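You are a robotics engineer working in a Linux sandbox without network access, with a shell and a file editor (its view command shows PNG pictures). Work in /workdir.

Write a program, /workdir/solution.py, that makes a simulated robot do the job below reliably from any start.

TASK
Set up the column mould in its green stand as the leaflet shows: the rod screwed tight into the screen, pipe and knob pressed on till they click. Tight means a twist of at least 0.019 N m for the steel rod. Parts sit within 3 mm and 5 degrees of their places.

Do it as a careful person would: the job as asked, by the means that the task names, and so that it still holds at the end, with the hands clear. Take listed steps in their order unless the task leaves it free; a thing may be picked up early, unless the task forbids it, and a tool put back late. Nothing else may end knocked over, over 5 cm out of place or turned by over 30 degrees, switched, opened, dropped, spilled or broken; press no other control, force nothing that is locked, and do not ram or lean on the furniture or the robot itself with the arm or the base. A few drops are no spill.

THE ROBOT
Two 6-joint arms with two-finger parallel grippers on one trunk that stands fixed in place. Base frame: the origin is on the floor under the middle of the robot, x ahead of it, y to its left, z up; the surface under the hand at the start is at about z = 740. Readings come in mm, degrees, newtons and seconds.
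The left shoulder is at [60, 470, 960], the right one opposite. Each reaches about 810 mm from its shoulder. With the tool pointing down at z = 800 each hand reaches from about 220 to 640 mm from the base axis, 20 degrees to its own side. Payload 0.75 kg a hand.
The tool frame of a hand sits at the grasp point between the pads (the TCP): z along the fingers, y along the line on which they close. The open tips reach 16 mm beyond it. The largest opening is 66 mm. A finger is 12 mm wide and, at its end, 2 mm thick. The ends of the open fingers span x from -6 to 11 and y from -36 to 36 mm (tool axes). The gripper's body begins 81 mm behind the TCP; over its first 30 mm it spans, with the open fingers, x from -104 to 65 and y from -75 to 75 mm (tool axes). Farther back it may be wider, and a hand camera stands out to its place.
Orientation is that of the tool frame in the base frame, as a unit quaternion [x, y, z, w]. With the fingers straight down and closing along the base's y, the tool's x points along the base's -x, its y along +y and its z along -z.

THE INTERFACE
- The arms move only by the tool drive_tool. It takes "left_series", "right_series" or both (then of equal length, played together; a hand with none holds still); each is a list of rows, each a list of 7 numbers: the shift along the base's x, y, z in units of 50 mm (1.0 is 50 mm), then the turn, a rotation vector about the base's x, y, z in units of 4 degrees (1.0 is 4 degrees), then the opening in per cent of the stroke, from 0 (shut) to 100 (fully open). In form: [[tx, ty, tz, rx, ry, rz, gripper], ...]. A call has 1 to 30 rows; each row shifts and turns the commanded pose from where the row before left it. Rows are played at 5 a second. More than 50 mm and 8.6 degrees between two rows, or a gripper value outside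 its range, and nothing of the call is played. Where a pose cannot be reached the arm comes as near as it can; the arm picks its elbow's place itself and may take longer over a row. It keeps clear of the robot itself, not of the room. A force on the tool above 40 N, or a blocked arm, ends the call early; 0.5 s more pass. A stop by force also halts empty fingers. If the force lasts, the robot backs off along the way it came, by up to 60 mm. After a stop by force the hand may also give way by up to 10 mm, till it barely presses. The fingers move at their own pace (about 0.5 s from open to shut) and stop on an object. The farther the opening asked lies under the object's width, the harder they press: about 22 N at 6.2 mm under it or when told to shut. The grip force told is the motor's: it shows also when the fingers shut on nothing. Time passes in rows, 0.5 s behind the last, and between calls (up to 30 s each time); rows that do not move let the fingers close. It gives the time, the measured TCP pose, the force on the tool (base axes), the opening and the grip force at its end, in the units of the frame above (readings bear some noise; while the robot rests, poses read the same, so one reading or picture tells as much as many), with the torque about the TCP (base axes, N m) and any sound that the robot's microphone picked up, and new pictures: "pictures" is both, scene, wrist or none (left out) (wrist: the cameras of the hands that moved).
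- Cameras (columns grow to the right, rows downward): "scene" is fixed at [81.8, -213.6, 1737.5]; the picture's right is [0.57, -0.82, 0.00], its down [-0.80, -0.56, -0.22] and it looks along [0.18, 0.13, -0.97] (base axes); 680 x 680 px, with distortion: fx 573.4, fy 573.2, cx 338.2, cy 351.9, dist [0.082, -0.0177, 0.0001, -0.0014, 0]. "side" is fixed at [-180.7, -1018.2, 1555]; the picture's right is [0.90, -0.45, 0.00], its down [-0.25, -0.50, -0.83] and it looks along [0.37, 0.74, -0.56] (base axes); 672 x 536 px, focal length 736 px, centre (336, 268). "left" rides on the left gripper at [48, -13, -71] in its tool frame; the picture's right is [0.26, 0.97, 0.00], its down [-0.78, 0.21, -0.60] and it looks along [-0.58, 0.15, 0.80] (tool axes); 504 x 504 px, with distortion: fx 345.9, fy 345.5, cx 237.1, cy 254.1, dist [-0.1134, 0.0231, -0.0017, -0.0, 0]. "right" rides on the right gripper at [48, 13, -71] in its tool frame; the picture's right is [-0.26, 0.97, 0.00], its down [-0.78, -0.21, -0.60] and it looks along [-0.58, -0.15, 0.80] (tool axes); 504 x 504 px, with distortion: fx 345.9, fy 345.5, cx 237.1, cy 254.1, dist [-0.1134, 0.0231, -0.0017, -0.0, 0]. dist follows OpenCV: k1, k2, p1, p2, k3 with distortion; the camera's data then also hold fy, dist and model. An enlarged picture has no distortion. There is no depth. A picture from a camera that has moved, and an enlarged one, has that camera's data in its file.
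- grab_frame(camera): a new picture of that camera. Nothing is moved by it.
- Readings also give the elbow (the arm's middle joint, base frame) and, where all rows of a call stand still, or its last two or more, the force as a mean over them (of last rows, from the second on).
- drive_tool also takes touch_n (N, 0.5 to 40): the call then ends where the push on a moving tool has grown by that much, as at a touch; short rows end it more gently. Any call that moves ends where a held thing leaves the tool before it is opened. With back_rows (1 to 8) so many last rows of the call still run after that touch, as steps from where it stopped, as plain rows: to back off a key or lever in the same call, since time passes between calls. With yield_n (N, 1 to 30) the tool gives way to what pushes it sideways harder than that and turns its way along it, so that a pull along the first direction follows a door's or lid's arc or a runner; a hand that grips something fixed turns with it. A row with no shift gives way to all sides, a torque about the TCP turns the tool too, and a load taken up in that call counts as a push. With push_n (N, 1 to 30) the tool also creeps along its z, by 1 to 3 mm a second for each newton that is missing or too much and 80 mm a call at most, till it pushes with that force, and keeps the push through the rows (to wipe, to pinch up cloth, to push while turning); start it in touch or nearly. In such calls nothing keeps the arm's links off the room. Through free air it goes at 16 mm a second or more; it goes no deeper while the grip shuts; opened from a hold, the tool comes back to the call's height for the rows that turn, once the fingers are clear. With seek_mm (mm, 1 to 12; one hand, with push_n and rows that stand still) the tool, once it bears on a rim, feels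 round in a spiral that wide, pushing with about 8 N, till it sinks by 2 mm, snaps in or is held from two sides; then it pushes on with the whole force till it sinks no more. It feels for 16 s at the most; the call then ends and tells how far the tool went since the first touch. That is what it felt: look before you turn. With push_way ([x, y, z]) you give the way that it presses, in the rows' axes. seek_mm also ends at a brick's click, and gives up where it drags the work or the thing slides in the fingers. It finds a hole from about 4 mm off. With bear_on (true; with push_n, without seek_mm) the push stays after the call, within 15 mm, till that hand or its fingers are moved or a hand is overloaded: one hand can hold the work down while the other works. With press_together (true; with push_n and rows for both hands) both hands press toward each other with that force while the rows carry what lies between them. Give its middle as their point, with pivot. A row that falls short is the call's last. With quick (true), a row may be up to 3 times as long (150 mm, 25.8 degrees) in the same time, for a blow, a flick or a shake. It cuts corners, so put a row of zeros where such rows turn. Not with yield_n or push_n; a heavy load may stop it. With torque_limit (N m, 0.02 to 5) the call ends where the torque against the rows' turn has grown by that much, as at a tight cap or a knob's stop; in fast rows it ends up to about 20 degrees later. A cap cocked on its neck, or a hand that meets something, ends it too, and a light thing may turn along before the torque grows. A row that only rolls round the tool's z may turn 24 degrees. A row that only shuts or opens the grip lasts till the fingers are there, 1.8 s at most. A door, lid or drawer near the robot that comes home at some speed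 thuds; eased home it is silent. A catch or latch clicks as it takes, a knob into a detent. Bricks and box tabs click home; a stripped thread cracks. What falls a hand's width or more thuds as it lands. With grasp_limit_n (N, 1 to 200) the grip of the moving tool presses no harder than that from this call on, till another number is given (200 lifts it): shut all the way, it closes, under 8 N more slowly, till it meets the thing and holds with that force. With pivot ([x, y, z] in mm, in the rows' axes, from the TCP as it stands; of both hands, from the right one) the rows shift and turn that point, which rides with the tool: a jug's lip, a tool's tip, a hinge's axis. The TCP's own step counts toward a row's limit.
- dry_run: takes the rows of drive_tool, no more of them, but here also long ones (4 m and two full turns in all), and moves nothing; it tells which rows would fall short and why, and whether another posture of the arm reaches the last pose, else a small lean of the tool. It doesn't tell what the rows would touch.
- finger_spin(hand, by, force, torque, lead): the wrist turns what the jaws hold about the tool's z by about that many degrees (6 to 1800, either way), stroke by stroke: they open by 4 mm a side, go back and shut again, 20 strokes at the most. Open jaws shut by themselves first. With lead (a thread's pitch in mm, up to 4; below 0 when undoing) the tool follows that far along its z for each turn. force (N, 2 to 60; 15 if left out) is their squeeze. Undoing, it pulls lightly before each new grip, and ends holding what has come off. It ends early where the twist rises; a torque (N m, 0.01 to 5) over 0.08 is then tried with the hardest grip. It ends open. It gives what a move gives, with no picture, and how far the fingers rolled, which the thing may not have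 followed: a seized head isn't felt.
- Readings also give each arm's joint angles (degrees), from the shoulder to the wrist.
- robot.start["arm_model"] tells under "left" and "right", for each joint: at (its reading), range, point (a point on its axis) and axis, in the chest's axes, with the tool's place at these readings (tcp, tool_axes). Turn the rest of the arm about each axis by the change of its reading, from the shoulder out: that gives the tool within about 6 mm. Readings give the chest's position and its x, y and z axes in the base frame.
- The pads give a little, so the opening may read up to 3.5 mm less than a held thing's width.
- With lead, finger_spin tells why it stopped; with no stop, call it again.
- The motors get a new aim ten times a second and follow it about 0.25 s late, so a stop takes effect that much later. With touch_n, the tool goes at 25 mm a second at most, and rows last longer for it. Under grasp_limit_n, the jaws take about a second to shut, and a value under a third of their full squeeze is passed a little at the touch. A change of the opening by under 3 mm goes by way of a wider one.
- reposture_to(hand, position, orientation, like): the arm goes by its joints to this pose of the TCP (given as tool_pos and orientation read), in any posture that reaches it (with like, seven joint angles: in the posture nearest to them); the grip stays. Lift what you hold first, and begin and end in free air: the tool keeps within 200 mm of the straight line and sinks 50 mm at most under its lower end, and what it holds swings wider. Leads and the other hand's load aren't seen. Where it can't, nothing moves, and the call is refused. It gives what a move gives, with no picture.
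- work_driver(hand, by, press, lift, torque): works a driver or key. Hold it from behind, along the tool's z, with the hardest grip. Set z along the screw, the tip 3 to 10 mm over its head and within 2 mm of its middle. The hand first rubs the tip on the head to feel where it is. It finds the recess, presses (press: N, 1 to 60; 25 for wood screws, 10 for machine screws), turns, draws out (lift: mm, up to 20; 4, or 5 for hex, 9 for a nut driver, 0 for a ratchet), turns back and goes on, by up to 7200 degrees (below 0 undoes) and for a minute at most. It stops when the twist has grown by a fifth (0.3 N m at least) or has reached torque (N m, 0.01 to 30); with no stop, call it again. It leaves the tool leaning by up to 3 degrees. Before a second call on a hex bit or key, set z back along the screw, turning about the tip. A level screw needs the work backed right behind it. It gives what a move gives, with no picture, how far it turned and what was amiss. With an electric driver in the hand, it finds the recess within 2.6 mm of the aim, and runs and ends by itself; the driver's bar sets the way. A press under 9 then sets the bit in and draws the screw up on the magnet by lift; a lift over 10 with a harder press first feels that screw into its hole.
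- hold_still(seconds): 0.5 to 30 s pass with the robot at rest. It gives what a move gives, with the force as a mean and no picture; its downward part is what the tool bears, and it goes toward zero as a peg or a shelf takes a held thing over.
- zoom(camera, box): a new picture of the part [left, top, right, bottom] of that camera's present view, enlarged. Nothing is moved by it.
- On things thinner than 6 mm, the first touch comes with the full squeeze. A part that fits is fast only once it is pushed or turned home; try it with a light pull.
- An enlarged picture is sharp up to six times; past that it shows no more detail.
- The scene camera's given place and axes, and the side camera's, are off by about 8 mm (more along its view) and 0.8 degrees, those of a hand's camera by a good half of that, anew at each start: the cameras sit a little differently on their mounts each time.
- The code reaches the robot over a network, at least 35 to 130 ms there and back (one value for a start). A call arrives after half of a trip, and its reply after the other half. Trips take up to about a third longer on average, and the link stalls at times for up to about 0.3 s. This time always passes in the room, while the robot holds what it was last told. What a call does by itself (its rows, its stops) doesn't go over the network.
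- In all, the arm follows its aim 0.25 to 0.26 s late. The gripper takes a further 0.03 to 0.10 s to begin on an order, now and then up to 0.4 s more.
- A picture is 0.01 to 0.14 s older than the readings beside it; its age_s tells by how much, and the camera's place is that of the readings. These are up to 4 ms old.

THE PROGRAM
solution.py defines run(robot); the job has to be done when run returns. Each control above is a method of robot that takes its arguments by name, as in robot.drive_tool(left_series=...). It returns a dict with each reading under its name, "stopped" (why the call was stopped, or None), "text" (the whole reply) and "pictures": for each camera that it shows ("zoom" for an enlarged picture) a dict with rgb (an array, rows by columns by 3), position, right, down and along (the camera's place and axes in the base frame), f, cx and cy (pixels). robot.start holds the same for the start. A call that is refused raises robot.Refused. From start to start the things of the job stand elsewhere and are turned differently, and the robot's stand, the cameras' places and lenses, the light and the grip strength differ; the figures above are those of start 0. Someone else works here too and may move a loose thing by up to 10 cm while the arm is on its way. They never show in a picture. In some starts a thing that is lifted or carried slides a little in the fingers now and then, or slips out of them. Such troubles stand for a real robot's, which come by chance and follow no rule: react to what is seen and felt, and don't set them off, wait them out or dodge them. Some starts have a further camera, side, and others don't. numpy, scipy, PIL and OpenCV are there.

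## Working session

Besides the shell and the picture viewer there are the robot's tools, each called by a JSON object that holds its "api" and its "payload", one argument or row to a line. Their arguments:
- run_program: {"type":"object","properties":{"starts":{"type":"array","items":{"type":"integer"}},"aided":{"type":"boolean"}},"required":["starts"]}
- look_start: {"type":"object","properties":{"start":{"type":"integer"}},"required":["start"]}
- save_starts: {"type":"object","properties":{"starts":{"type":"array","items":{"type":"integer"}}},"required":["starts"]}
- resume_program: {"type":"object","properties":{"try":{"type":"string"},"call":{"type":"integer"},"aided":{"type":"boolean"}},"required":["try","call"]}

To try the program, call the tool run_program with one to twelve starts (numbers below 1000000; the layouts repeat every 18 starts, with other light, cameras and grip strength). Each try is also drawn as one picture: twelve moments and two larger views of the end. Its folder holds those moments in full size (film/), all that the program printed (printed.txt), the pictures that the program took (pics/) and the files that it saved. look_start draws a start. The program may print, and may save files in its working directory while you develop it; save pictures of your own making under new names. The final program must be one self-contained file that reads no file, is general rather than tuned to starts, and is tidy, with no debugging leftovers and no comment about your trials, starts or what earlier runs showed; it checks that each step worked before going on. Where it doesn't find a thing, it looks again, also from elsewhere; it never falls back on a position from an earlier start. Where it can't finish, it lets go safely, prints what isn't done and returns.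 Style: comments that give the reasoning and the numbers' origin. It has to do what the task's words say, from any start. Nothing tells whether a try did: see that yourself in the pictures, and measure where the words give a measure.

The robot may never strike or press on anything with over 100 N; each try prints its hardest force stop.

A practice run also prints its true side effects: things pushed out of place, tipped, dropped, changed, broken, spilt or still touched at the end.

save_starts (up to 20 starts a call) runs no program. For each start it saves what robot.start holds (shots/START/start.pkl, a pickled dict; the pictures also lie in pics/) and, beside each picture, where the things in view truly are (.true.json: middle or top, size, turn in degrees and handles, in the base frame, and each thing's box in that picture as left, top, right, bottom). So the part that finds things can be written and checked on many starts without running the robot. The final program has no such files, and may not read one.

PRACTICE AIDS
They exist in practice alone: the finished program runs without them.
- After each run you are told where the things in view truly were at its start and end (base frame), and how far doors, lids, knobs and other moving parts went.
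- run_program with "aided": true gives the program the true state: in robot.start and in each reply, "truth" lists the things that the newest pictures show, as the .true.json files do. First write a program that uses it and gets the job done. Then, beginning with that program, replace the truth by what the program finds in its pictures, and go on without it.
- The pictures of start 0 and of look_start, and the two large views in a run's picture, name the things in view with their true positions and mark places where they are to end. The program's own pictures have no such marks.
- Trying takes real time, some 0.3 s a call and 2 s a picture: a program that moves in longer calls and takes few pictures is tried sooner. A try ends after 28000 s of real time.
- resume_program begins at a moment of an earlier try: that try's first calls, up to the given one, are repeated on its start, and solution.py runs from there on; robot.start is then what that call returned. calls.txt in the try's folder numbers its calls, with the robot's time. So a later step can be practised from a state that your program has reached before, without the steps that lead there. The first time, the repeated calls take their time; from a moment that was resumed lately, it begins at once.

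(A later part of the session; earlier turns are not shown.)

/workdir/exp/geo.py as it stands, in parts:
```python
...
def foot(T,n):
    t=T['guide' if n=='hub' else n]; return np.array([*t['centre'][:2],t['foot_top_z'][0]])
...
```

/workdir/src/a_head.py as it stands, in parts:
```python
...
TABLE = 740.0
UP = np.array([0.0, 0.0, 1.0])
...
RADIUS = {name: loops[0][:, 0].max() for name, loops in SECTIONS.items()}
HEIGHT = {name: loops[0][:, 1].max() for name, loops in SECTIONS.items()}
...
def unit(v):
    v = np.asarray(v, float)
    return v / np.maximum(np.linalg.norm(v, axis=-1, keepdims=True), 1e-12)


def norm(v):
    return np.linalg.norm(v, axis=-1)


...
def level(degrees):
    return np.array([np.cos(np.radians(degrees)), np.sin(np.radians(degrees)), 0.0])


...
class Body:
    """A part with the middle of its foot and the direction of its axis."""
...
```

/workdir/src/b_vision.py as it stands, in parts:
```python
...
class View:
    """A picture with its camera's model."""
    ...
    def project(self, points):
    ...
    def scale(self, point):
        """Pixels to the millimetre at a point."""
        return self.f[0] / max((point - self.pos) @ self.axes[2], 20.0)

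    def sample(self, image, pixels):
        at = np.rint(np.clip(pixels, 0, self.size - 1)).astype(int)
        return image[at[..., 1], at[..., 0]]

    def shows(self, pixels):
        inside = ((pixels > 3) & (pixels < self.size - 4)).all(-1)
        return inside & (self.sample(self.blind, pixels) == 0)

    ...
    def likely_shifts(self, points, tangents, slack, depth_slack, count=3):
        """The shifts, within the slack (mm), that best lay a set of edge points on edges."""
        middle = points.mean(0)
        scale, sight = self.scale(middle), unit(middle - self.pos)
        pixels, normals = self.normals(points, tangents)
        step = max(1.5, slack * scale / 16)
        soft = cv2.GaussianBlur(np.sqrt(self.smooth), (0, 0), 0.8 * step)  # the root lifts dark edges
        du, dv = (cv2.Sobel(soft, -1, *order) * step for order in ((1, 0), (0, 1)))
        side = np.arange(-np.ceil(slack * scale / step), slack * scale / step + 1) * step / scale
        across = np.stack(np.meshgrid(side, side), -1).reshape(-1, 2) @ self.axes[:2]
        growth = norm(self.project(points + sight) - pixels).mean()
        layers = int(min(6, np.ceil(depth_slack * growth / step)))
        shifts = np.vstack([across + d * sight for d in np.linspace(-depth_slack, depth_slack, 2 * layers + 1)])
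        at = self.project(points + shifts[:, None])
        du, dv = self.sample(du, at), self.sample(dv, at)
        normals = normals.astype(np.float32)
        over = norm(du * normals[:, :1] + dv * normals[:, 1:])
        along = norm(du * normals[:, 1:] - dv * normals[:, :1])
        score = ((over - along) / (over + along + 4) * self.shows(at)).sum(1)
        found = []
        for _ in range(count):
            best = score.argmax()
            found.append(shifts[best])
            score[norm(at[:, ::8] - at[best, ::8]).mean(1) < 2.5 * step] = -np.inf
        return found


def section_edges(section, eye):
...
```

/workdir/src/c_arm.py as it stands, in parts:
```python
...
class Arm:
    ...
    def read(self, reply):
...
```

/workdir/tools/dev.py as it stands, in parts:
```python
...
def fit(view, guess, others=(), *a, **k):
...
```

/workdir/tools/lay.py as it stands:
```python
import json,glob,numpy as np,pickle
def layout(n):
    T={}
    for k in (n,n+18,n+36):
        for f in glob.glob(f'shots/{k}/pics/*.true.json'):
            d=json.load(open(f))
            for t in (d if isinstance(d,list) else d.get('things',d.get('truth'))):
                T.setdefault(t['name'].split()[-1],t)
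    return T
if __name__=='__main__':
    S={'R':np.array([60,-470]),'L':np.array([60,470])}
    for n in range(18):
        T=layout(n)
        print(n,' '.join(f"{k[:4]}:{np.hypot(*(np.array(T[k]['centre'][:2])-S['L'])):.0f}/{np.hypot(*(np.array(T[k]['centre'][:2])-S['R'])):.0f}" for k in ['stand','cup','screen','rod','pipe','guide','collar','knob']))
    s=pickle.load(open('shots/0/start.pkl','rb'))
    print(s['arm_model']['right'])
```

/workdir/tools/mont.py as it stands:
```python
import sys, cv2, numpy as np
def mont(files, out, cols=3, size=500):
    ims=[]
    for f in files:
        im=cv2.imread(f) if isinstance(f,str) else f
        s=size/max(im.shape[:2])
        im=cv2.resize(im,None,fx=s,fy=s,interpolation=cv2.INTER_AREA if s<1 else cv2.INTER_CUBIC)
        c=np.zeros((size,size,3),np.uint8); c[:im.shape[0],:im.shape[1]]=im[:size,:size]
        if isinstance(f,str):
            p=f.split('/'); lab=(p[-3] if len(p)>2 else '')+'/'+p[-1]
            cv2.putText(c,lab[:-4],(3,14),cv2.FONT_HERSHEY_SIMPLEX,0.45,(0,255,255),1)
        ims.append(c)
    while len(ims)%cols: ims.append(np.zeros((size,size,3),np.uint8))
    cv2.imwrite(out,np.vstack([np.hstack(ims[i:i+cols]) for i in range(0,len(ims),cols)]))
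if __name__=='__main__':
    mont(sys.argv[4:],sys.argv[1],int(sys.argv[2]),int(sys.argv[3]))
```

{"api": "run_program", "payload": {
  "starts": [0,1,2,3,4,5,6,7,8,9,10,11],
  "aided": true
}}

```text
start 0: the program ran to its end; ended at 7 s after 6 calls; force stops 0; side effects: none; picture: runs/031_start0/film.png
truly, at the start (base frame, mm): iron stand middle [402.0, -37.0, 752.0], turned 5.0 degrees; end cup middle [474.0, 163.0, 753.0], turned 149.0 degrees; flower screen middle [324.0, -408.0, 751.0], turned -115.0 degrees; rod guide middle [285.0, -298.0, 750.0], turned -140.0 degrees; pouring collar middle [241.0, 115.0, 760.0], turned -49.0 degrees; steel rod middle [398.0, -278.0, 843.0], turned -90.0 degrees; mould pipe middle [253.0, -13.0, 795.0], turned -131.0 degrees; pull knob middle [402.0, -410.0, 751.0], turned -21.0 degrees; rod holder middle [398.0, -278.0, 764.0], turned -90.0 degrees; column mould leaflet middle [644.0, -205.0, 873.0], turned -100.0 degrees
truly, at the end (base frame, mm): iron stand middle [402.0, -37.0, 752.0], turned 5.0 degrees; end cup middle [474.0, 163.0, 753.0], turned 149.0 degrees; flower screen middle [324.0, -408.0, 751.0], turned -115.0 degrees; rod guide middle [285.0, -298.0, 750.0], turned -140.0 degrees; pouring collar middle [241.0, 115.0, 760.0], turned -49.0 degrees; steel rod middle [398.0, -278.0, 843.0], turned -90.0 degrees; mould pipe middle [253.0, -13.0, 795.0], turned -131.0 degrees; pull knob middle [402.0, -410.0, 751.0], turned -21.0 degrees; rod holder middle [398.0, -278.0, 764.0], turned -90.0 degrees
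left True [ 47.59 -14.57 -75.99]
right True [ 47.53  12.99 -63.91]

start 1: the program ran to its end; ended at 8 s after 6 calls; force stops 0; side effects: none; picture: runs/031_start1/film.png
truly, at the start (base frame, mm): iron stand middle [478.0, -4.0, 752.0], turned 169.0 degrees; end cup middle [258.0, 116.0, 753.0], turned -80.0 degrees; flower screen middle [454.0, 143.0, 751.0], turned 154.0 degrees; rod guide middle [282.0, -155.0, 750.0], turned 98.0 degrees; pouring collar middle [324.0, -20.0, 760.0], turned 128.0 degrees; steel rod middle [402.0, -166.0, 843.0], turned -64.0 degrees; mould pipe middle [519.0, 241.0, 795.0], turned -150.0 degrees; pull knob middle [303.0, -290.0, 751.0], turned -174.0 degrees; rod holder middle [402.0, -166.0, 764.0], turned -64.0 degrees
truly, at the end (base frame, mm): iron stand middle [478.0, -4.0, 752.0], turned 169.0 degrees; end cup middle [258.0, 116.0, 753.0], turned -80.0 degrees; flower screen middle [454.0, 143.0, 751.0], turned 154.0 degrees; rod guide middle [282.0, -155.0, 750.0], turned 98.0 degrees; pouring collar middle [324.0, -20.0, 760.0], turned 128.0 degrees; steel rod middle [402.0, -166.0, 843.0], turned -64.0 degrees; mould pipe middle [519.0, 241.0, 795.0], turned -150.0 degrees; pull knob middle [303.0, -290.0, 751.0], turned -174.0 degrees; rod holder middle [402.0, -166.0, 764.0], turned -64.0 degrees
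left True [ 47.9  -12.13 -62.39]
right True [ 46.69  12.38 -68.93]

start 2: the program ran to its end; ended at 8 s after 6 calls; force stops 0; side effects: none; picture: runs/031_start2/film.png
truly, at the start (base frame, mm): iron stand middle [520.0, -86.0, 752.0], turned 2.0 degrees; end cup middle [648.0, 33.0, 753.0], turned 3.0 degrees; flower screen middle [565.0, -432.0, 751.0], turned 160.0 degrees; rod guide middle [388.0, -149.0, 750.0], turned -177.0 degrees; pouring collar middle [462.0, 194.0, 760.0], turned -71.0 degrees; steel rod middle [499.0, -249.0, 843.0], turned -92.0 degrees; mould pipe middle [558.0, 43.0, 795.0], turned -173.0 degrees; pull knob middle [365.0, -328.0, 751.0], turned 117.0 degrees; rod holder middle [499.0, -249.0, 764.0], turned -92.0 degrees
truly, at the end (base frame, mm): iron stand middle [520.0, -86.0, 752.0], turned 2.0 degrees; end cup middle [648.0, 33.0, 753.0], turned 3.0 degrees; flower screen middle [565.0, -432.0, 751.0], turned 160.0 degrees; rod guide middle [388.0, -149.0, 750.0], turned -177.0 degrees; pouring collar middle [462.0, 194.0, 760.0], turned -71.0 degrees; steel rod middle [499.0, -249.0, 843.0], turned -92.0 degrees; mould pipe middle [558.0, 43.0, 795.0], turned -173.0 degrees; pull knob middle [365.0, -328.0, 751.0], turned 117.0 degrees; rod holder middle [499.0, -249.0, 764.0], turned -92.0 degrees
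left True [ 46.41  -9.51 -64.47]
right True [ 49.45  12.48 -68.15]

start 3: the program ran to its end; ended at 8 s after 6 calls; force stops 0; side effects: none; picture: runs/031_start3/film.png
truly, at the start (base frame, mm): iron stand middle [419.0, 3.0, 752.0], turned -86.0 degrees; end cup middle [277.0, 58.0, 753.0], turned -159.0 degrees; flower screen middle [443.0, -141.0, 751.0], turned -19.0 degrees; rod guide middle [392.0, -310.0, 750.0], turned 89.0 degrees; pouring collar middle [303.0, 180.0, 760.0], turned -100.0 degrees; steel rod middle [539.0, -170.0, 843.0], turned -100.0 degrees; mould pipe middle [436.0, 149.0, 795.0], turned -25.0 degrees; pull knob middle [258.0, -81.0, 751.0], turned 78.0 degrees; rod holder middle [539.0, -170.0, 764.0], turned -100.0 degrees
truly, at the end (base frame, mm): iron stand middle [419.0, 3.0, 752.0], turned -86.0 degrees; end cup middle [277.0, 58.0, 753.0], turned -159.0 degrees; flower screen middle [443.0, -141.0, 751.0], turned -19.0 degrees; rod guide middle [392.0, -310.0, 750.0], turned 89.0 degrees; pouring collar middle [303.0, 180.0, 760.0], turned -100.0 degrees; steel rod middle [539.0, -170.0, 843.0], turned -100.0 degrees; mould pipe middle [436.0, 149.0, 795.0], turned -25.0 degrees; pull knob middle [258.0, -81.0, 751.0], turned 78.0 degrees
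left True [ 47.53  -9.84 -71.69]
right True [ 51.12  14.46 -72.57]

start 4: the program ran to its end; ended at 8 s after 6 calls; force stops 0; side effects: none; picture: runs/031_start4/film.png
truly, at the start (base frame, mm): iron stand middle [535.0, 41.0, 752.0], turned 89.0 degrees; end cup middle [368.0, 162.0, 753.0], turned 18.0 degrees; flower screen middle [299.0, -231.0, 751.0], turned -180.0 degrees; rod guide middle [450.0, -97.0, 750.0], turned 51.0 degrees; pouring collar middle [576.0, 176.0, 760.0], turned -44.0 degrees; steel rod middle [561.0, -142.0, 843.0], turned -98.0 degrees; mould pipe middle [478.0, 202.0, 795.0], turned 149.0 degrees; pull knob middle [336.0, 41.0, 751.0], turned -154.0 degrees; rod holder middle [561.0, -142.0, 764.0], turned -98.0 degrees
truly, at the end (base frame, mm): iron stand middle [535.0, 41.0, 752.0], turned 89.0 degrees; end cup middle [368.0, 162.0, 753.0], turned 18.0 degrees; flower screen middle [299.0, -231.0, 751.0], turned -180.0 degrees; rod guide middle [450.0, -97.0, 750.0], turned 51.0 degrees; pouring collar middle [576.0, 176.0, 760.0], turned -44.0 degrees; steel rod middle [561.0, -142.0, 843.0], turned -98.0 degrees; mould pipe middle [478.0, 202.0, 795.0], turned 149.0 degrees; pull knob middle [336.0, 41.0, 751.0], turned -154.0 degrees
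left True [ 48.27 -14.8  -76.06]
right True [ 50.7   11.23 -77.76]

start 5: the program ran to its end; ended at 8 s after 6 calls; force stops 0; side effects: none; picture: runs/031_start5/film.png
truly, at the start (base frame, mm): iron stand middle [457.0, 19.0, 752.0], turned 169.0 degrees; end cup middle [316.0, -73.0, 753.0], turned -75.0 degrees; flower screen middle [417.0, -312.0, 751.0], turned -47.0 degrees; rod guide middle [318.0, -181.0, 750.0], turned 105.0 degrees; pouring collar middle [405.0, 264.0, 760.0], turned 122.0 degrees; steel rod middle [438.0, -178.0, 843.0], turned -124.0 degrees; mould pipe middle [321.0, 83.0, 795.0], turned -156.0 degrees; pull knob middle [614.0, -70.0, 751.0], turned -53.0 degrees; rod holder middle [438.0, -178.0, 764.0], turned -124.0 degrees
truly, at the end (base frame, mm): iron stand middle [457.0, 19.0, 752.0], turned 169.0 degrees; end cup middle [316.0, -73.0, 753.0], turned -75.0 degrees; flower screen middle [417.0, -312.0, 751.0], turned -47.0 degrees; rod guide middle [318.0, -181.0, 750.0], turned 105.0 degrees; pouring collar middle [405.0, 264.0, 760.0], turned 122.0 degrees; steel rod middle [438.0, -178.0, 843.0], turned -124.0 degrees; mould pipe middle [321.0, 83.0, 795.0], turned -156.0 degrees; pull knob middle [614.0, -70.0, 751.0], turned -53.0 degrees; rod holder middle [438.0, -178.0, 764.0], turned -124.0 degrees
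left True [ 49.29 -10.73 -67.04]
right True [ 48.63  16.64 -71.34]

start 6: the program ran to its end; ended at 8 s after 6 calls; force stops 0; side effects: none; picture: runs/031_start6/film.png
truly, at the start (base frame, mm): iron stand middle [594.0, -55.0, 752.0], turned -89.0 degrees; end cup middle [405.0, -169.0, 753.0], turned -85.0 degrees; flower screen middle [361.0, -268.0, 751.0], turned 102.0 degrees; rod guide middle [411.0, -350.0, 750.0], turned 75.0 degrees; pouring collar middle [458.0, 69.0, 760.0], turned 126.0 degrees; steel rod middle [562.0, -225.0, 843.0], turned -116.0 degrees; mould pipe middle [527.0, 183.0, 795.0], turned -100.0 degrees; pull knob middle [596.0, -375.0, 751.0], turned -19.0 degrees; rod holder middle [562.0, -225.0, 764.0], turned -116.0 degrees
truly, at the end (base frame, mm): iron stand middle [594.0, -55.0, 752.0], turned -89.0 degrees; end cup middle [405.0, -169.0, 753.0], turned -85.0 degrees; flower screen middle [361.0, -268.0, 751.0], turned 102.0 degrees; rod guide middle [411.0, -350.0, 750.0], turned 75.0 degrees; pouring collar middle [458.0, 69.0, 760.0], turned 126.0 degrees; steel rod middle [562.0, -225.0, 843.0], turned -116.0 degrees; mould pipe middle [527.0, 183.0, 795.0], turned -100.0 degrees; pull knob middle [596.0, -375.0, 751.0], turned -19.0 degrees
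left True [ 49.32 -12.58 -70.6 ]
right True [ 46.67  12.74 -71.94]

start 7: the program ran to its end; ended at 7 s after 6 calls; force stops 0; side effects: none; picture: runs/031_start7/film.png
truly, at the start (base frame, mm): iron stand middle [427.0, 49.0, 752.0], turned -88.0 degrees; end cup middle [262.0, -114.0, 753.0], turned -35.0 degrees; flower screen middle [265.0, -227.0, 751.0], turned -101.0 degrees; rod guide middle [405.0, -303.0, 750.0], turned 107.0 degrees; pouring collar middle [585.0, 140.0, 760.0], turned -109.0 degrees; steel rod middle [421.0, -100.0, 843.0], turned -72.0 degrees; mould pipe middle [570.0, 242.0, 795.0], turned 97.0 degrees; pull knob middle [529.0, -185.0, 751.0], turned 37.0 degrees; rod holder middle [421.0, -100.0, 764.0], turned -72.0 degrees
truly, at the end (base frame, mm): iron stand middle [427.0, 49.0, 752.0], turned -88.0 degrees; end cup middle [262.0, -114.0, 753.0], turned -35.0 degrees; flower screen middle [265.0, -227.0, 751.0], turned -101.0 degrees; rod guide middle [405.0, -303.0, 750.0], turned 107.0 degrees; pouring collar middle [585.0, 140.0, 760.0], turned -109.0 degrees; steel rod middle [421.0, -100.0, 843.0], turned -72.0 degrees; mould pipe middle [570.0, 242.0, 795.0], turned 97.0 degrees; pull knob middle [529.0, -185.0, 751.0], turned 37.0 degrees
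left True [ 47.75 -13.79 -68.84]
right True [ 48.16  10.71 -69.92]

start 8: the program ran to its end; ended at 8 s after 6 calls; force stops 0; side effects: none; picture: runs/031_start8/film.png
truly, at the start (base frame, mm): iron stand middle [288.0, -54.0, 752.0], turned 114.0 degrees; end cup middle [440.0, 46.0, 753.0], turned -88.0 degrees; flower screen middle [365.0, 135.0, 751.0], turned -171.0 degrees; rod guide middle [388.0, -366.0, 750.0], turned 148.0 degrees; pouring collar middle [343.0, 249.0, 760.0], turned -16.0 degrees; steel rod middle [404.0, -213.0, 843.0], turned -100.0 degrees; mould pipe middle [435.0, -104.0, 795.0], turned 56.0 degrees; pull knob middle [309.0, -215.0, 751.0], turned 167.0 degrees; rod holder middle [404.0, -213.0, 764.0], turned -100.0 degrees; column mould leaflet middle [614.0, -38.0, 873.0], turned -88.0 degrees
truly, at the end (base frame, mm): iron stand middle [288.0, -54.0, 752.0], turned 114.0 degrees; end cup middle [440.0, 46.0, 753.0], turned -88.0 degrees; flower screen middle [365.0, 135.0, 751.0], turned -171.0 degrees; rod guide middle [388.0, -366.0, 750.0], turned 148.0 degrees; pouring collar middle [343.0, 249.0, 760.0], turned -16.0 degrees; steel rod middle [404.0, -213.0, 843.0], turned -100.0 degrees; mould pipe middle [435.0, -104.0, 795.0], turned 56.0 degrees; pull knob middle [309.0, -215.0, 751.0], turned 167.0 degrees; rod holder middle [404.0, -213.0, 764.0], turned -100.0 degrees
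left True [ 47.4  -15.17 -72.43]
right True [ 49.65  18.01 -70.35]

start 9: the program ran to its end; ended at 8 s after 6 calls; force stops 0; side effects: none; picture: runs/031_start9/film.png
truly, at the start (base frame, mm): iron stand middle [532.0, -97.0, 752.0], turned -127.0 degrees; end cup middle [379.0, -32.0, 753.0], turned 88.0 degrees; flower screen middle [363.0, -268.0, 751.0], turned -140.0 degrees; rod guide middle [541.0, -398.0, 750.0], turned -133.0 degrees; pouring collar middle [418.0, 162.0, 760.0], turned 52.0 degrees; steel rod middle [596.0, -273.0, 843.0], turned -115.0 degrees; mould pipe middle [318.0, -164.0, 795.0], turned -48.0 degrees; pull knob middle [461.0, -311.0, 751.0], turned -77.0 degrees; rod holder middle [596.0, -273.0, 764.0], turned -115.0 degrees
truly, at the end (base frame, mm): iron stand middle [532.0, -97.0, 752.0], turned -127.0 degrees; end cup middle [379.0, -32.0, 753.0], turned 88.0 degrees; flower screen middle [363.0, -268.0, 751.0], turned -140.0 degrees; rod guide middle [541.0, -398.0, 750.0], turned -133.0 degrees; pouring collar middle [418.0, 162.0, 760.0], turned 52.0 degrees; steel rod middle [596.0, -273.0, 843.0], turned -115.0 degrees; mould pipe middle [318.0, -164.0, 795.0], turned -48.0 degrees; pull knob middle [461.0, -311.0, 751.0], turned -77.0 degrees; rod holder middle [596.0, -273.0, 764.0], turned -115.0 degrees
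left True [ 46.96 -10.36 -72.03]
right True [ 45.13   9.05 -67.16]

start 10: the program ran to its end; ended at 7 s after 6 calls; force stops 0; side effects: none; picture: runs/031_start10/film.png
truly, at the start (base frame, mm): iron stand middle [314.0, 166.0, 752.0], turned 99.0 degrees; end cup middle [264.0, -96.0, 753.0], turned -9.0 degrees; flower screen middle [454.0, -111.0, 751.0], turned 144.0 degrees; rod guide middle [585.0, -296.0, 750.0], turned -90.0 degrees; pouring collar middle [555.0, 75.0, 760.0], turned 4.0 degrees; steel rod middle [447.0, -304.0, 843.0], turned -81.0 degrees; mould pipe middle [302.0, -187.0, 795.0], turned -146.0 degrees; pull knob middle [337.0, -293.0, 751.0], turned -36.0 degrees; rod holder middle [447.0, -304.0, 764.0], turned -81.0 degrees
truly, at the end (base frame, mm): iron stand middle [314.0, 166.0, 752.0], turned 99.0 degrees; end cup middle [264.0, -96.0, 753.0], turned -9.0 degrees; flower screen middle [454.0, -111.0, 751.0], turned 144.0 degrees; rod guide middle [585.0, -296.0, 750.0], turned -90.0 degrees; pouring collar middle [555.0, 75.0, 760.0], turned 4.0 degrees; steel rod middle [447.0, -304.0, 843.0], turned -81.0 degrees; mould pipe middle [302.0, -187.0, 795.0], turned -146.0 degrees; pull knob middle [337.0, -293.0, 751.0], turned -36.0 degrees; rod holder middle [447.0, -304.0, 764.0], turned -81.0 degrees
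left True [ 44.24  -7.82 -62.32]
right True [ 49.55  18.78 -79.32]

start 11: the program ran to its end; ended at 8 s after 6 calls; force stops 0; side effects: none; picture: runs/031_start11/film.png
truly, at the start (base frame, mm): iron stand middle [327.0, 44.0, 752.0], turned 102.0 degrees; end cup middle [314.0, -121.0, 753.0], turned -103.0 degrees; flower screen middle [256.0, -340.0, 751.0], turned -76.0 degrees; rod guide middle [423.0, -90.0, 750.0], turned -93.0 degrees; pouring collar middle [342.0, 225.0, 760.0], turned 122.0 degrees; steel rod middle [452.0, -242.0, 843.0], turned -119.0 degrees; mould pipe middle [482.0, 135.0, 795.0], turned -173.0 degrees; pull knob middle [258.0, -211.0, 751.0], turned -130.0 degrees; rod holder middle [452.0, -242.0, 764.0], turned -119.0 degrees; column mould leaflet middle [704.0, -91.0, 873.0], turned -72.0 degrees
truly, at the end (base frame, mm): iron stand middle [327.0, 44.0, 752.0], turned 102.0 degrees; end cup middle [314.0, -121.0, 753.0], turned -103.0 degrees; flower screen middle [256.0, -340.0, 751.0], turned -76.0 degrees; rod guide middle [423.0, -90.0, 750.0], turned -93.0 degrees; pouring collar middle [342.0, 225.0, 760.0], turned 122.0 degrees; steel rod middle [452.0, -242.0, 843.0], turned -119.0 degrees; mould pipe middle [482.0, 135.0, 795.0], turned -173.0 degrees; pull knob middle [258.0, -211.0, 751.0], turned -130.0 degrees; rod holder middle [452.0, -242.0, 764.0], turned -119.0 degrees
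left True [ 46.35 -10.01 -76.09]
right True [ 46.15   7.21 -65.92]
```

```bash
cd /workdir; cat > tmp/col.py <<'EOF'
exec(open('tools/off.py').read())
import json
def tones(v):
    g=np.array([[x,y,TABLE] for x in range(300,521,20) for y in range(-300,301,20)],float); px=v.project(g); px=px[v.shows(px)]
    L=np.log(v.smooth+8); s=v.sample(L,px); b=s.mean(1); ref=np.median(s[(b>np.percentile(b,50))&(b<np.percentile(b,85))],0)
    L=L-ref; br=L.mean(-1); a=L[...,0]-(L[...,1]+L[...,2])/2; c=(L[...,1]-L[...,2])*0.866
    return br,np.hypot(a,c),np.degrees(np.arctan2(c,a)),np.exp(ref)-8
for n in range(12):
  d=pickle.load(open(f'runs/031_start{n}/survey.pkl','rb'))
  for cam in ('scene','side')[:1+(n%4==0)]:
    v=View(d[cam]); br,sat,hue,ref=tones(v); s=f'{n} {cam[:2]} {ref.round().astype(int)} '
    for k,t in d[cam+'_truth'].items():
        if k in('rod','leaflet'): continue
        l,tp,r,b=t['box']; m=(r-l)//5; mm=(b-tp)//5; sl=np.s_[tp+mm:b-mm,l+m:r-m]
        if k in('cup','pipe'): s+=f"{k[:3]} b{np.percentile(br[sl],20):.1f}/{np.percentile(br[sl],80):.1f} s{np.median(sat[sl]):.2f}|"
        else:
            w=sat[sl]>np.median(sat[sl]); s+=f"{k[:3]} h{np.median(hue[sl][w]%360):.0f} s{np.median(sat[sl]):.1f}|"
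    print(s)
EOF
python3 tmp/col.py
```

```text
Traceback (most recent call last):
  File "/workdir/tmp/col.py", line 14, in <module>
    l,tp,r,b=t['box']; m=(r-l)//5; mm=(b-tp)//5; sl=np.s_[tp+mm:b-mm,l+m:r-m]
             ~^^^^^^^
KeyError: 'box'
```

```bash
cd /workdir; sed -i "s|l,tp,r,b=t\['box'\];|px=v.project(Body(k,np.array([*t['centre'][:2],740.]),UP).surface()); l,tp,r,b=np.r_[px.min(0),px.max(0)].astype(int);|" tmp/col.py; python3 tmp/col.py 2>/dev/null; python3 - <<'EOF'
import sys,pickle; sys.path.insert(0,'/workdir/tools')
from mont import mont
mont([pickle.load(open(f'/workdir/runs/031_start{n}/survey.pkl','rb'))['scene']['rgb'][...,::-1] for n in range(12)],'/workdir/tmp/a.png',6,260)
EOF
```

```text
0 sc [115 114 110] sta h151 s0.4|cup b-1.5/-1.2 s0.02|scr h32 s0.8|gui h208 s0.6|col h53 s1.0|pip b-0.5/0.5 s0.06|kno h3 s0.1|hol h39 s0.6|
0 si [126 121 115] sta h152 s0.4|cup b-1.6/-1.2 s0.02|scr h38 s1.2|gui h205 s0.9|col h54 s1.5|pip b0.5/0.5 s0.04|kno h5 s1.3|hol h40 s0.6|
1 sc [108 103  96] sta h150 s0.3|cup b-1.7/-0.2 s0.02|scr h31 s0.3|gui h210 s0.3|col h51 s0.7|pip b-0.6/0.5 s0.04|kno h215 s0.0|hol h39 s0.5|
2 sc [109 105 100] sta h150 s0.3|cup b-1.9/-1.2 s0.02|scr h33 s0.7|gui h209 s0.6|col h50 s1.0|pip b-1.1/0.0 s0.11|kno h2 s0.9|hol h40 s0.5|
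3 sc [111 109 103] sta h150 s0.3|cup b-1.3/-1.1 s0.02|scr h33 s0.9|gui h209 s0.6|col h53 s1.2|pip b-0.4/0.4 s0.08|kno h3 s1.0|
4 sc [116 120 124] sta h148 s0.3|cup b-1.4/-0.3 s0.02|scr h29 s0.1|gui h209 s0.4|col h53 s1.0|pip b-0.3/0.1 s0.11|kno h9 s0.0|
4 si [110 110 116] sta h151 s0.2|cup b-1.7/-0.7 s0.03|scr h30 s0.0|gui h205 s0.9|col h53 s1.5|pip b0.4/0.5 s0.06|kno h3 s0.1|
5 sc [103  98  93] sta h151 s0.3|cup b-1.1/-0.8 s0.02|scr h30 s0.6|gui h209 s0.6|col h52 s0.5|pip b-1.4/0.4 s0.07|kno h4 s0.0|hol h39 s0.5|
6 sc [113 112 106] sta h151 s0.4|cup b-1.1/-0.9 s0.01|scr h32 s0.8|gui h208 s0.6|col h53 s1.2|pip b-0.2/0.4 s0.07|kno h4 s0.7|
7 sc [116 120 116] sta h149 s0.3|cup b-0.9/-0.8 s0.01|scr h29 s0.7|gui h207 s0.7|col h52 s0.8|pip b-0.5/0.3 s0.08|kno h4 s0.0|
8 sc [108 110 107] sta h152 s0.4|cup b-1.4/-0.2 s0.01|scr h30 s0.0|gui h208 s0.3|col h52 s0.1|pip b-0.2/0.4 s0.08|kno h221 s0.0|hol h39 s0.5|
8 si [114 111 104] sta h155 s0.5|cup b-1.6/-1.3 s0.02|scr h38 s1.4|gui h204 s1.0|col h54 s1.5|pip b0.4/0.5 s0.04|kno h4 s1.3|hol h40 s0.6|
9 sc [105 106 103] sta h150 s0.3|cup b-1.2/-0.3 s0.01|scr h26 s0.0|gui h209 s0.6|col h50 s0.6|pip b-0.4/0.4 s0.04|kno h229 s0.0|hol h39 s0.5|
10 sc [91 89 83] sta h149 s0.4|cup b-1.1/-0.9 s0.02|scr h33 s1.0|gui h209 s0.6|col h53 s1.5|pip b-1.4/0.1 s0.10|kno h3 s1.1|hol h40 s0.5|
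11 sc [105 106 104] sta h152 s0.4|cup b-1.2/-0.2 s0.02|scr h29 s0.3|gui h208 s0.5|col h53 s0.7|pip b-0.2/0.3 s0.07|kno h270 s0.0|hol h38 s0.4|
```

View /workdir/tmp/a.png

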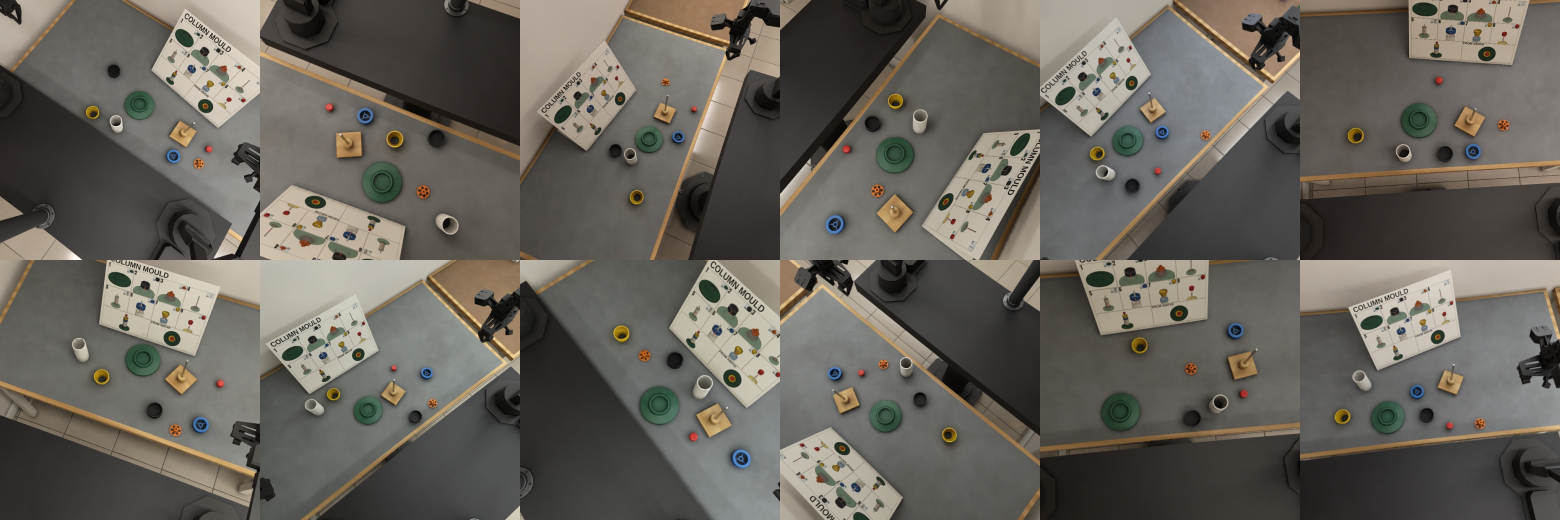

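```bash
cd /workdir; cat > src/d_find.py <<'EOF'


# ---------------------------------------------------------------- finding things by colour

# Hue (degrees), how far it may stray, and least saturation, all relative to the grey of the table.
PAINTS = {"stand": (151, 25, 0.15), "screen": (32, 13, 0.55), "guide": (207, 20, 0.3),
          "collar": (53, 9, 0.6), "knob": (3, 14, 0.4), "holder": (39, 9, 0.28)}
# Half the width of what is sure to have that colour, and of all of it: the holder's foot is square.
FOOTPRINT = {name: (0.9 * r, r) for name, r in RADIUS.items()} | {"holder": (40, 64)}


def grid(low, high, step):
    """Points on the table."""
    x, y = np.meshgrid(*(np.arange(a, b, step) for a, b in zip(low[:2], high[:2])), indexing="ij")
    return np.stack([x, y, np.full(x.shape, TABLE)], -1)


AREA_STEP = 5
AREA = grid((170, -600), (800, 600), AREA_STEP)  # all that the hands can reach in front of the robot


class Colours:
    """A picture's colours relative to the table's, which takes out exposure and colour cast."""

    def __init__(self, view, table):
        self.view = view
        logs, pixels = np.log(view.smooth + 8), view.project(table.reshape(-1, 3))
        seen = view.shows(pixels)
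        logs -= np.median(view.sample(logs, pixels[seen] if seen.any() else pixels), 0)
        red, yellow = logs @ [1, -0.5, -0.5], logs @ [0, 0.866, -0.866]
        self.light, self.saturation = logs.mean(-1), np.hypot(red, yellow)
        self.hue = np.degrees(np.arctan2(yellow, red))
        self.bare = ((self.saturation < 0.13) & (self.light > -0.5) & (self.light < 0.25)).astype(np.uint8)

    def mask(self, name):
        if name in PAINTS:
            hue, stray, saturation = PAINTS[name]
            return (np.abs((self.hue - hue + 180) % 360 - 180) < stray) & (self.saturation > saturation)
        return (self.saturation < 0.16) & (self.light < -0.6 if name == "cup" else self.light > 0.25)

    def spot(self, name, places):
        """Of these places, the one where the part's colour is best ringed by bare table, and how well."""
        view, places = self.view, places.reshape(-1, 1, 3)
        ring = np.array([level(a) for a in range(0, 360, 15)])
        # The outline runs round the foot on the near side and round the top on the far side.
        rise = np.clip(0.5 + 2 * unit((places - view.pos) * [1, 1, 0])[:, 0] @ ring.T, 0, 1)[..., None] * UP
        height = 10 if name in ("stand", "holder") else HEIGHT[name]
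        spread = 2 * int(2.5 * view.scale(places.mean((0, 1))) + 0.5) + 1
        mask = cv2.dilate(self.mask(name).astype(np.uint8), np.ones((spread, spread), np.uint8))
        inner, outer = FOOTPRINT[name]
        score = 1
        for image, radius in ((mask, inner), (self.bare, outer + 10), (self.bare, outer + 18)):
            pixels = view.project(places + radius * ring + height * rise)
            seen = view.shows(pixels)
            score = score * (view.sample(image, pixels) * seen).sum(1) / np.maximum(seen.sum(1), 0.6 * len(ring))
        best = places[score.argmax(), 0]
        plateau = (score > 0.9 * score.max() - 1e-9) & (norm(places[:, 0] - best) < 25)
        return Body(name, places[plateau, 0].mean(0), UP), score.max()
EOF
cat > tmp/f1.py <<'EOF'
exec(open('tools/off.py').read())
import time
names=['stand','holder','cup','screen','pipe','guide','collar','knob']
for n in range(12):
  d=pickle.load(open(f'runs/031_start{n}/survey.pkl','rb'))
  for cam in ('scene',):
    t0=time.time(); v=View(d[cam]); C=Colours(v,grid((330,-300),(520,300),10)); s=f'{n} {cam[:2]} '; E=[]
    for k in names:
        b,q=C.spot(k,AREA); t=d['scene_truth']['rod' if k=='holder' else k]['centre']; E.append(b.foot[:2]-t[:2])
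        A=AREA.reshape(-1,3); b2,q2=C.spot(k,A[norm(A-b.foot)>RADIUS[k]+35])
        s+=f"{k[:3]} {q:.2f}/{q2:.2f} "
    E=np.array(E); print(s,np.median(E,0).round(),np.abs(E-np.median(E,0)).max().round(),round(time.time()-t0,1))
EOF
python3 tmp/f1.py
```

```text
0 sc sta 1.00/0.16 hol 1.00/0.29 cup 1.00/0.47 scr 0.83/0.25 pip 0.88/0.53 gui 1.00/0.02 col 1.00/0.10 kno 0.88/0.03  [14. -4.] 4.0 4.0
1 sc sta 1.00/0.14 hol 1.00/0.33 cup 0.76/0.32 scr 1.00/0.15 pip 1.00/0.61 gui 1.00/0.04 col 1.00/0.06 kno 1.00/0.06  [22. 10.] 6.0 4.4
2 sc sta 1.00/0.15 hol 1.00/0.29 cup 0.96/0.42 scr 0.58/0.28 pip 0.43/0.41 gui 1.00/0.09 col 1.00/0.05 kno 0.71/0.02  [-2.  5.] 6.0 4.3
3 sc sta 1.00/0.16 hol 1.00/0.42 cup 1.00/0.29 scr 1.00/0.25 pip 0.96/0.39 gui 1.00/0.03 col 0.92/0.14 kno 0.96/0.04  [-7.  3.] 5.0 4.3
4 sc sta 1.00/0.13 hol 1.00/0.31 cup 1.00/0.24 scr 0.66/0.22 pip 0.73/0.34 gui 1.00/0.02 col 0.84/0.10 kno 1.00/0.01  [-22.  -6.] 3.0 5.2
5 sc sta 1.00/0.18 hol 1.00/0.33 cup 1.00/0.38 scr 0.92/0.21 pip 1.00/0.47 gui 1.00/0.02 col 1.00/0.12 kno 1.00/0.06  [18.  3.] 5.0 4.4
6 sc sta 1.00/0.16 hol 1.00/0.33 cup 1.00/0.39 scr 0.96/0.31 pip 0.83/0.32 gui 1.00/0.06 col 1.00/0.12 kno 1.00/0.03  [ 7. -9.] 6.0 4.0
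7 sc sta 1.00/0.16 hol 1.00/0.34 cup 0.88/0.57 scr 0.75/0.17 pip 0.64/0.49 gui 1.00/0.12 col 0.84/0.10 kno 1.00/0.02  [ 10. -14.] 6.0 3.9
8 sc sta 1.00/0.16 hol 1.00/0.38 cup 1.00/0.15 scr 1.00/0.17 pip 0.88/0.53 gui 1.00/0.09 col 1.00/0.17 kno 1.00/0.03  [27. 12.] 19.0 3.9
9 sc sta 1.00/0.14 hol 1.00/0.30 cup 1.00/0.36 scr 0.67/0.24 pip 0.33/0.31 gui 1.00/0.06 col 0.92/0.06 kno 0.96/0.02  [-16.  10.] 294.0 3.9
10 sc sta 1.00/0.16 hol 1.00/0.30 cup 1.00/0.51 scr 1.00/0.21 pip 0.64/0.29 gui 1.00/0.12 col 0.88/0.09 kno 1.00/0.03  [ 0. -1.] 6.0 4.0
11 sc sta 1.00/0.14 hol 1.00/0.39 cup 1.00/0.23 scr 0.62/0.15 pip 0.67/0.50 gui 1.00/0.03 col 0.62/0.08 kno 1.00/0.02  [-21.  -9.] 5.0 3.9
```

```bash
cd /workdir; python3 - <<'EOF'
s=open('src/d_find.py').read()
a=s.index("        self.bare = ((self")
s=s[:a]+'''
    def spot(self, name, places):
        """Of these places, the one where the part's colour is best ringed by bare table, and how well."""
        view, places = self.view, places.reshape(-1, 1, 3)
        ring = np.array([level(a) for a in range(0, 360, 15)])
        # The outline runs round the foot on the near side and round the top on the far side.
        rise = np.clip(0.5 + 2 * unit((places - view.pos) * [1, 1, 0])[:, 0] @ ring.T, 0, 1)[..., None]
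        top = UP * (10 if name in ("stand", "holder", "screen") else HEIGHT[name])
        inner, outer = FOOTPRINT[name]
        on = view.project(places + inner * ring + top)
        off = view.project(np.hstack([places + (outer + gap) * ring + rise * top for gap in (10, 18)]))

        light = view.sample(self.light, off)
        ground = np.clip(np.median(light, 1, keepdims=True), -0.5, 0.3)
        bare = (np.abs(light - ground) < 0.22) & (view.sample(self.saturation, off) < 0.15)
        spread = np.ones((2 * int(2.5 * view.scale(places.mean((0, 1))) + 0.8) + 1,) * 2, np.uint8)
        if name in PAINTS:
            hue, stray, saturation = PAINTS[name]
            mask = (np.abs((self.hue - hue + 180) % 360 - 180) < stray) & (self.saturation > saturation)
            painted = view.sample(cv2.dilate(mask.astype(np.uint8), spread), on)
        else:
            contrast = {"cup": -0.6, "pipe": 0.3}[name]
            extreme = view.sample(cv2.dilate(np.where(self.saturation < 0.2, self.light / contrast, -9), spread), on)
            painted = extreme - ground / contrast > 1

        def share(good, pixels):
            seen = view.shows(pixels)
            return (good * seen).sum(1) / np.maximum(seen.sum(1), 0.6 * seen.shape[1])

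        score = share(painted, on) ** 2 * share(bare, off) ** 2
        best = places[score.argmax(), 0]
        plateau = (score >= 0.9 * score.max()) & (norm(places[:, 0] - best) < 25)
        return Body(name, places[plateau, 0].mean(0), UP), score.max()
'''
open('src/d_find.py','w').write(s)
EOF
python3 tmp/f1.py
cat > tmp/f2.py <<'EOF'
exec(open('tools/off.py').read())
from lay import layout
names=['stand','holder','cup','screen','pipe','guide','collar','knob']
from multiprocessing import Pool
def job(n):
  d=pickle.load(open(f'shots/{n}/start.pkl','rb'))['pictures']; T=layout(n%18); out=[]
  for cam in ('scene','side'):
    v=View(d[cam]); C=Colours(v,grid((330,-300),(520,300),10))
    for k in names:
        b,q=C.spot(k,AREA); e=norm(b.foot[:2]-T['rod' if k=='holder' else k]['centre'][:2]); out.append((cam,k,e<(45 if cam=='scene' else 90),q,n))
  return out
R=sum(Pool(8).map(job,range(58)),[])
for cam in ('scene','side'):
  for k in names:
    t=np.array([r[3] for r in R if r[:3]==(cam,k,True)]); f=sorted([(round(r[3],2),r[4]) for r in R if r[:3]==(cam,k,False)])[::-1]
    print(cam,k,len(t),np.percentile(t,[10,25,50]),[(float(a),b) for a,b in f[:4]])
EOF
nproc; python3 tmp/f2.py
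```

```text
0 sc sta 1.00/0.05 hol 1.00/0.12 cup 1.00/0.37 scr 1.00/0.14 pip 1.00/0.44 gui 1.00/0.03 col 1.00/0.02 kno 1.00/0.04  [12. -3.] 6.0 5.0
1 sc sta 1.00/0.04 hol 1.00/0.15 cup 0.66/0.13 scr 1.00/0.07 pip 0.77/0.29 gui 1.00/0.01 col 1.00/0.02 kno 1.00/0.03  [25. 13.] 11.0 5.6
2 sc sta 1.00/0.05 hol 1.00/0.16 cup 0.84/0.37 scr 1.00/0.15 pip 0.56/0.42 gui 1.00/0.01 col 1.00/0.06 kno 1.00/0.05  [-3.  8.] 4.0 5.3
3 sc sta 1.00/0.04 hol 1.00/0.26 cup 1.00/0.15 scr 1.00/0.13 pip 0.88/0.44 gui 1.00/0.12 col 0.92/0.02 kno 1.00/0.04  [-5.  2.] 5.0 5.3
4 sc sta 1.00/0.04 hol 1.00/0.24 cup 1.00/0.36 scr 0.81/0.10 pip 0.92/0.44 gui 1.00/0.14 col 0.92/0.07 kno 1.00/0.07  [-24.  -4.] 6.0 5.1
5 sc sta 1.00/0.04 hol 1.00/0.14 cup 0.96/0.12 scr 1.00/0.11 pip 0.69/0.44 gui 1.00/0.02 col 1.00/0.02 kno 1.00/0.04  [17.  5.] 4.0 5.2
6 sc sta 0.88/0.04 hol 1.00/0.27 cup 1.00/0.44 scr 1.00/0.26 pip 1.00/0.37 gui 1.00/0.01 col 1.00/0.01 kno 1.00/0.04  [ 5. -8.] 6.0 5.4
7 sc sta 1.00/0.04 hol 0.84/0.17 cup 0.88/0.77 scr 1.00/0.13 pip 0.96/0.47 gui 1.00/0.12 col 0.96/0.04 kno 1.00/0.09  [ 10. -13.] 7.0 5.4
8 sc sta 1.00/0.04 hol 0.96/0.14 cup 1.00/0.10 scr 1.00/0.06 pip 0.88/0.42 gui 1.00/0.04 col 1.00/0.02 kno 1.00/0.02  [25. 13.] 12.0 6.0
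9 sc sta 1.00/0.04 hol 1.00/0.17 cup 1.00/0.14 scr 1.00/0.26 pip 0.32/0.30 gui 1.00/0.11 col 0.88/0.02 kno 1.00/0.04  [-15.  13.] 411.0 5.4
10 sc sta 1.00/0.04 hol 1.00/0.15 cup 0.88/0.13 scr 1.00/0.13 pip 0.69/0.44 gui 1.00/0.02 col 1.00/0.01 kno 1.00/0.00  [-1.  1.] 7.0 6.1
11 sc sta 1.00/0.03 hol 1.00/0.14 cup 1.00/0.42 scr 0.92/0.08 pip 1.00/0.48 gui 1.00/0.03 col 1.00/0.02 kno 1.00/0.02  [-24.  -8.] 8.0 6.3
2
scene stand 56 [0.31 0.53 0.92] [(0.08, 49), (0.04, 39)]
scene holder 42 [0.31 0.55 0.8 ] [(0.25, 47), (0.21, 29), (0.21, 8), (0.19, 6)]
scene cup 48 [0.59 0.76 0.94] [(0.66, 23), (0.53, 45), (0.47, 26), (0.44, 53)]
scene screen 54 [0.5  0.92 1.  ] [(0.31, 57), (0.17, 41), (0.17, 5), (0.09, 46)]
scene pipe 41 [0.51 0.61 0.84] [(0.55, 46), (0.55, 5), (0.47, 14), (0.47, 7)]
scene guide 55 [0.08 0.15 0.92] [(0.02, 30), (0.02, 29), (0.02, 7)]
scene collar 58 [0.48 0.88 0.96] []
scene knob 53 [0.59 0.77 1.  ] [(0.22, 36), (0.22, 31), (0.05, 43), (0.04, 34)]
side stand 58 [0.54 0.8  1.  ] []
side holder 57 [0.73 0.92 0.96] [(0.34, 3)]
side cup 54 [0.6  0.77 0.88] [(0.61, 46), (0.5, 19), (0.4, 49), (0.37, 36)]
side screen 56 [0.82 0.96 1.  ] [(0.15, 29), (0.01, 3)]
side pipe 43 [0.52 0.67 0.8 ] [(0.77, 0), (0.73, 36), (0.71, 8), (0.67, 49)]
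side guide 58 [0.8  0.96 1.  ] []
side collar 58 [0.42 0.66 0.92] []
side knob 57 [0.72 1.   1.  ] [(0.01, 38)]
```

```bash
cd /workdir; python3 - <<'EOF'
s=open('src/d_find.py').read()
a=s.index("        best = places[score.argmax(), 0]")
s=s[:a]+'''        found = []
        while len(found) < 4 and score.max() > 0.2:
            away = norm(places[:, 0] - places[score.argmax(), 0])
            plateau = (score >= 0.9 * score.max()) & (away < 25)
            found.append((Body(name, places[plateau, 0].mean(0), UP), score.max()))
            score[away < outer + 20] = 0
        return found
'''
open('src/d_find.py','w').write(s)
EOF
cat > tmp/f1.py <<'EOF'
exec(open('tools/off.py').read())
import time
names=['stand','holder','cup','screen','pipe','guide','collar','knob']
for n in range(12):
  d=pickle.load(open(f'runs/031_start{n}/survey.pkl','rb'))
  for cam in ('scene',):
    t0=time.time(); v=View(d[cam]); C=Colours(v,grid((330,-300),(520,300),10)); s=f'{n} {cam[:2]} '; E=[]
    for k in ('cup','pipe','screen','holder'):
        t=d['scene_truth']['rod' if k=='holder' else k]['centre']; s+=k[:3]+' '
        for b,q in C.spot(k,AREA):
            b2,sh=fit(v,b,slack=8,height=3,tilt=0.5); s+=f"{'*' if norm(b.foot[:2]-t[:2])<45 else ''}{q*100:.0f}/{sh*100:.0f} "
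    print(s,round(time.time()-t0,1))
EOF
python3 tmp/f1.py
```

```text
0 sc cup *100/96 37/45 27/43 pip *100/97 44/32 42/48 37/30 scr *100/100 hol *100/86  2.1
1 sc cup *66/74 pip *77/100 29/20 29/30 22/34 scr *100/100 hol *100/80  2.0
2 sc cup *84/75 37/54 pip *56/99 42/42 34/45 32/34 scr *100/95 hol *100/83  2.2
3 sc cup *100/92 pip *88/100 44/25 32/44 25/60 scr *100/100 hol *100/77  2.0
4 sc cup *100/74 36/45 pip *92/99 44/42 42/33 27/28 scr *81/100 hol *100/85 24/35  1.8
5 sc cup *96/76 pip *69/99 44/33 39/30 39/35 scr *100/100 hol *100/81  1.9
6 sc cup *100/81 44/54 20/39 pip *100/97 55/46 37/42 32/27 scr *100/100 26/41 hol *100/77 27/50 21/68  2.2
7 sc cup *88/80 77/27 pip *96/100 47/25 34/44 34/40 scr *100/100 hol *84/89  1.8
8 sc cup *100/89 pip *88/96 42/34 34/25 27/21 scr *100/100 hol *96/89  1.9
9 sc cup *100/70 pip 32/36 30/30 27/30 21/30 scr *100/100 26/42 21/34 hol *100/94  1.9
10 sc cup *88/61 pip *69/93 44/23 37/36 32/24 scr *100/100 hol *100/81  1.8
11 sc cup *100/65 42/42 pip *100/98 48/24 47/27 37/36 scr *92/100 hol *100/78  1.9
```

```bash
cd /workdir; cat > tmp/f3.py <<'EOF'
exec(open('tools/off.py').read())
ims=[]
for n,k in ((9,'pipe'),(2,'pipe'),(5,'pipe'),(10,'cup'),(1,'cup')):
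    d=pickle.load(open(f'runs/031_start{n}/survey.pkl','rb')); v=View(d['scene']); c=v.project(np.array(d['scene_truth'][k]['centre'])).astype(int)
    ims.append(v.rgb[c[1]-60:c[1]+60,c[0]-60:c[0]+60,::-1])
mont(ims,'tmp/a.png',5,280)
EOF
python3 tmp/f3.py
```

```text
(no output)
```

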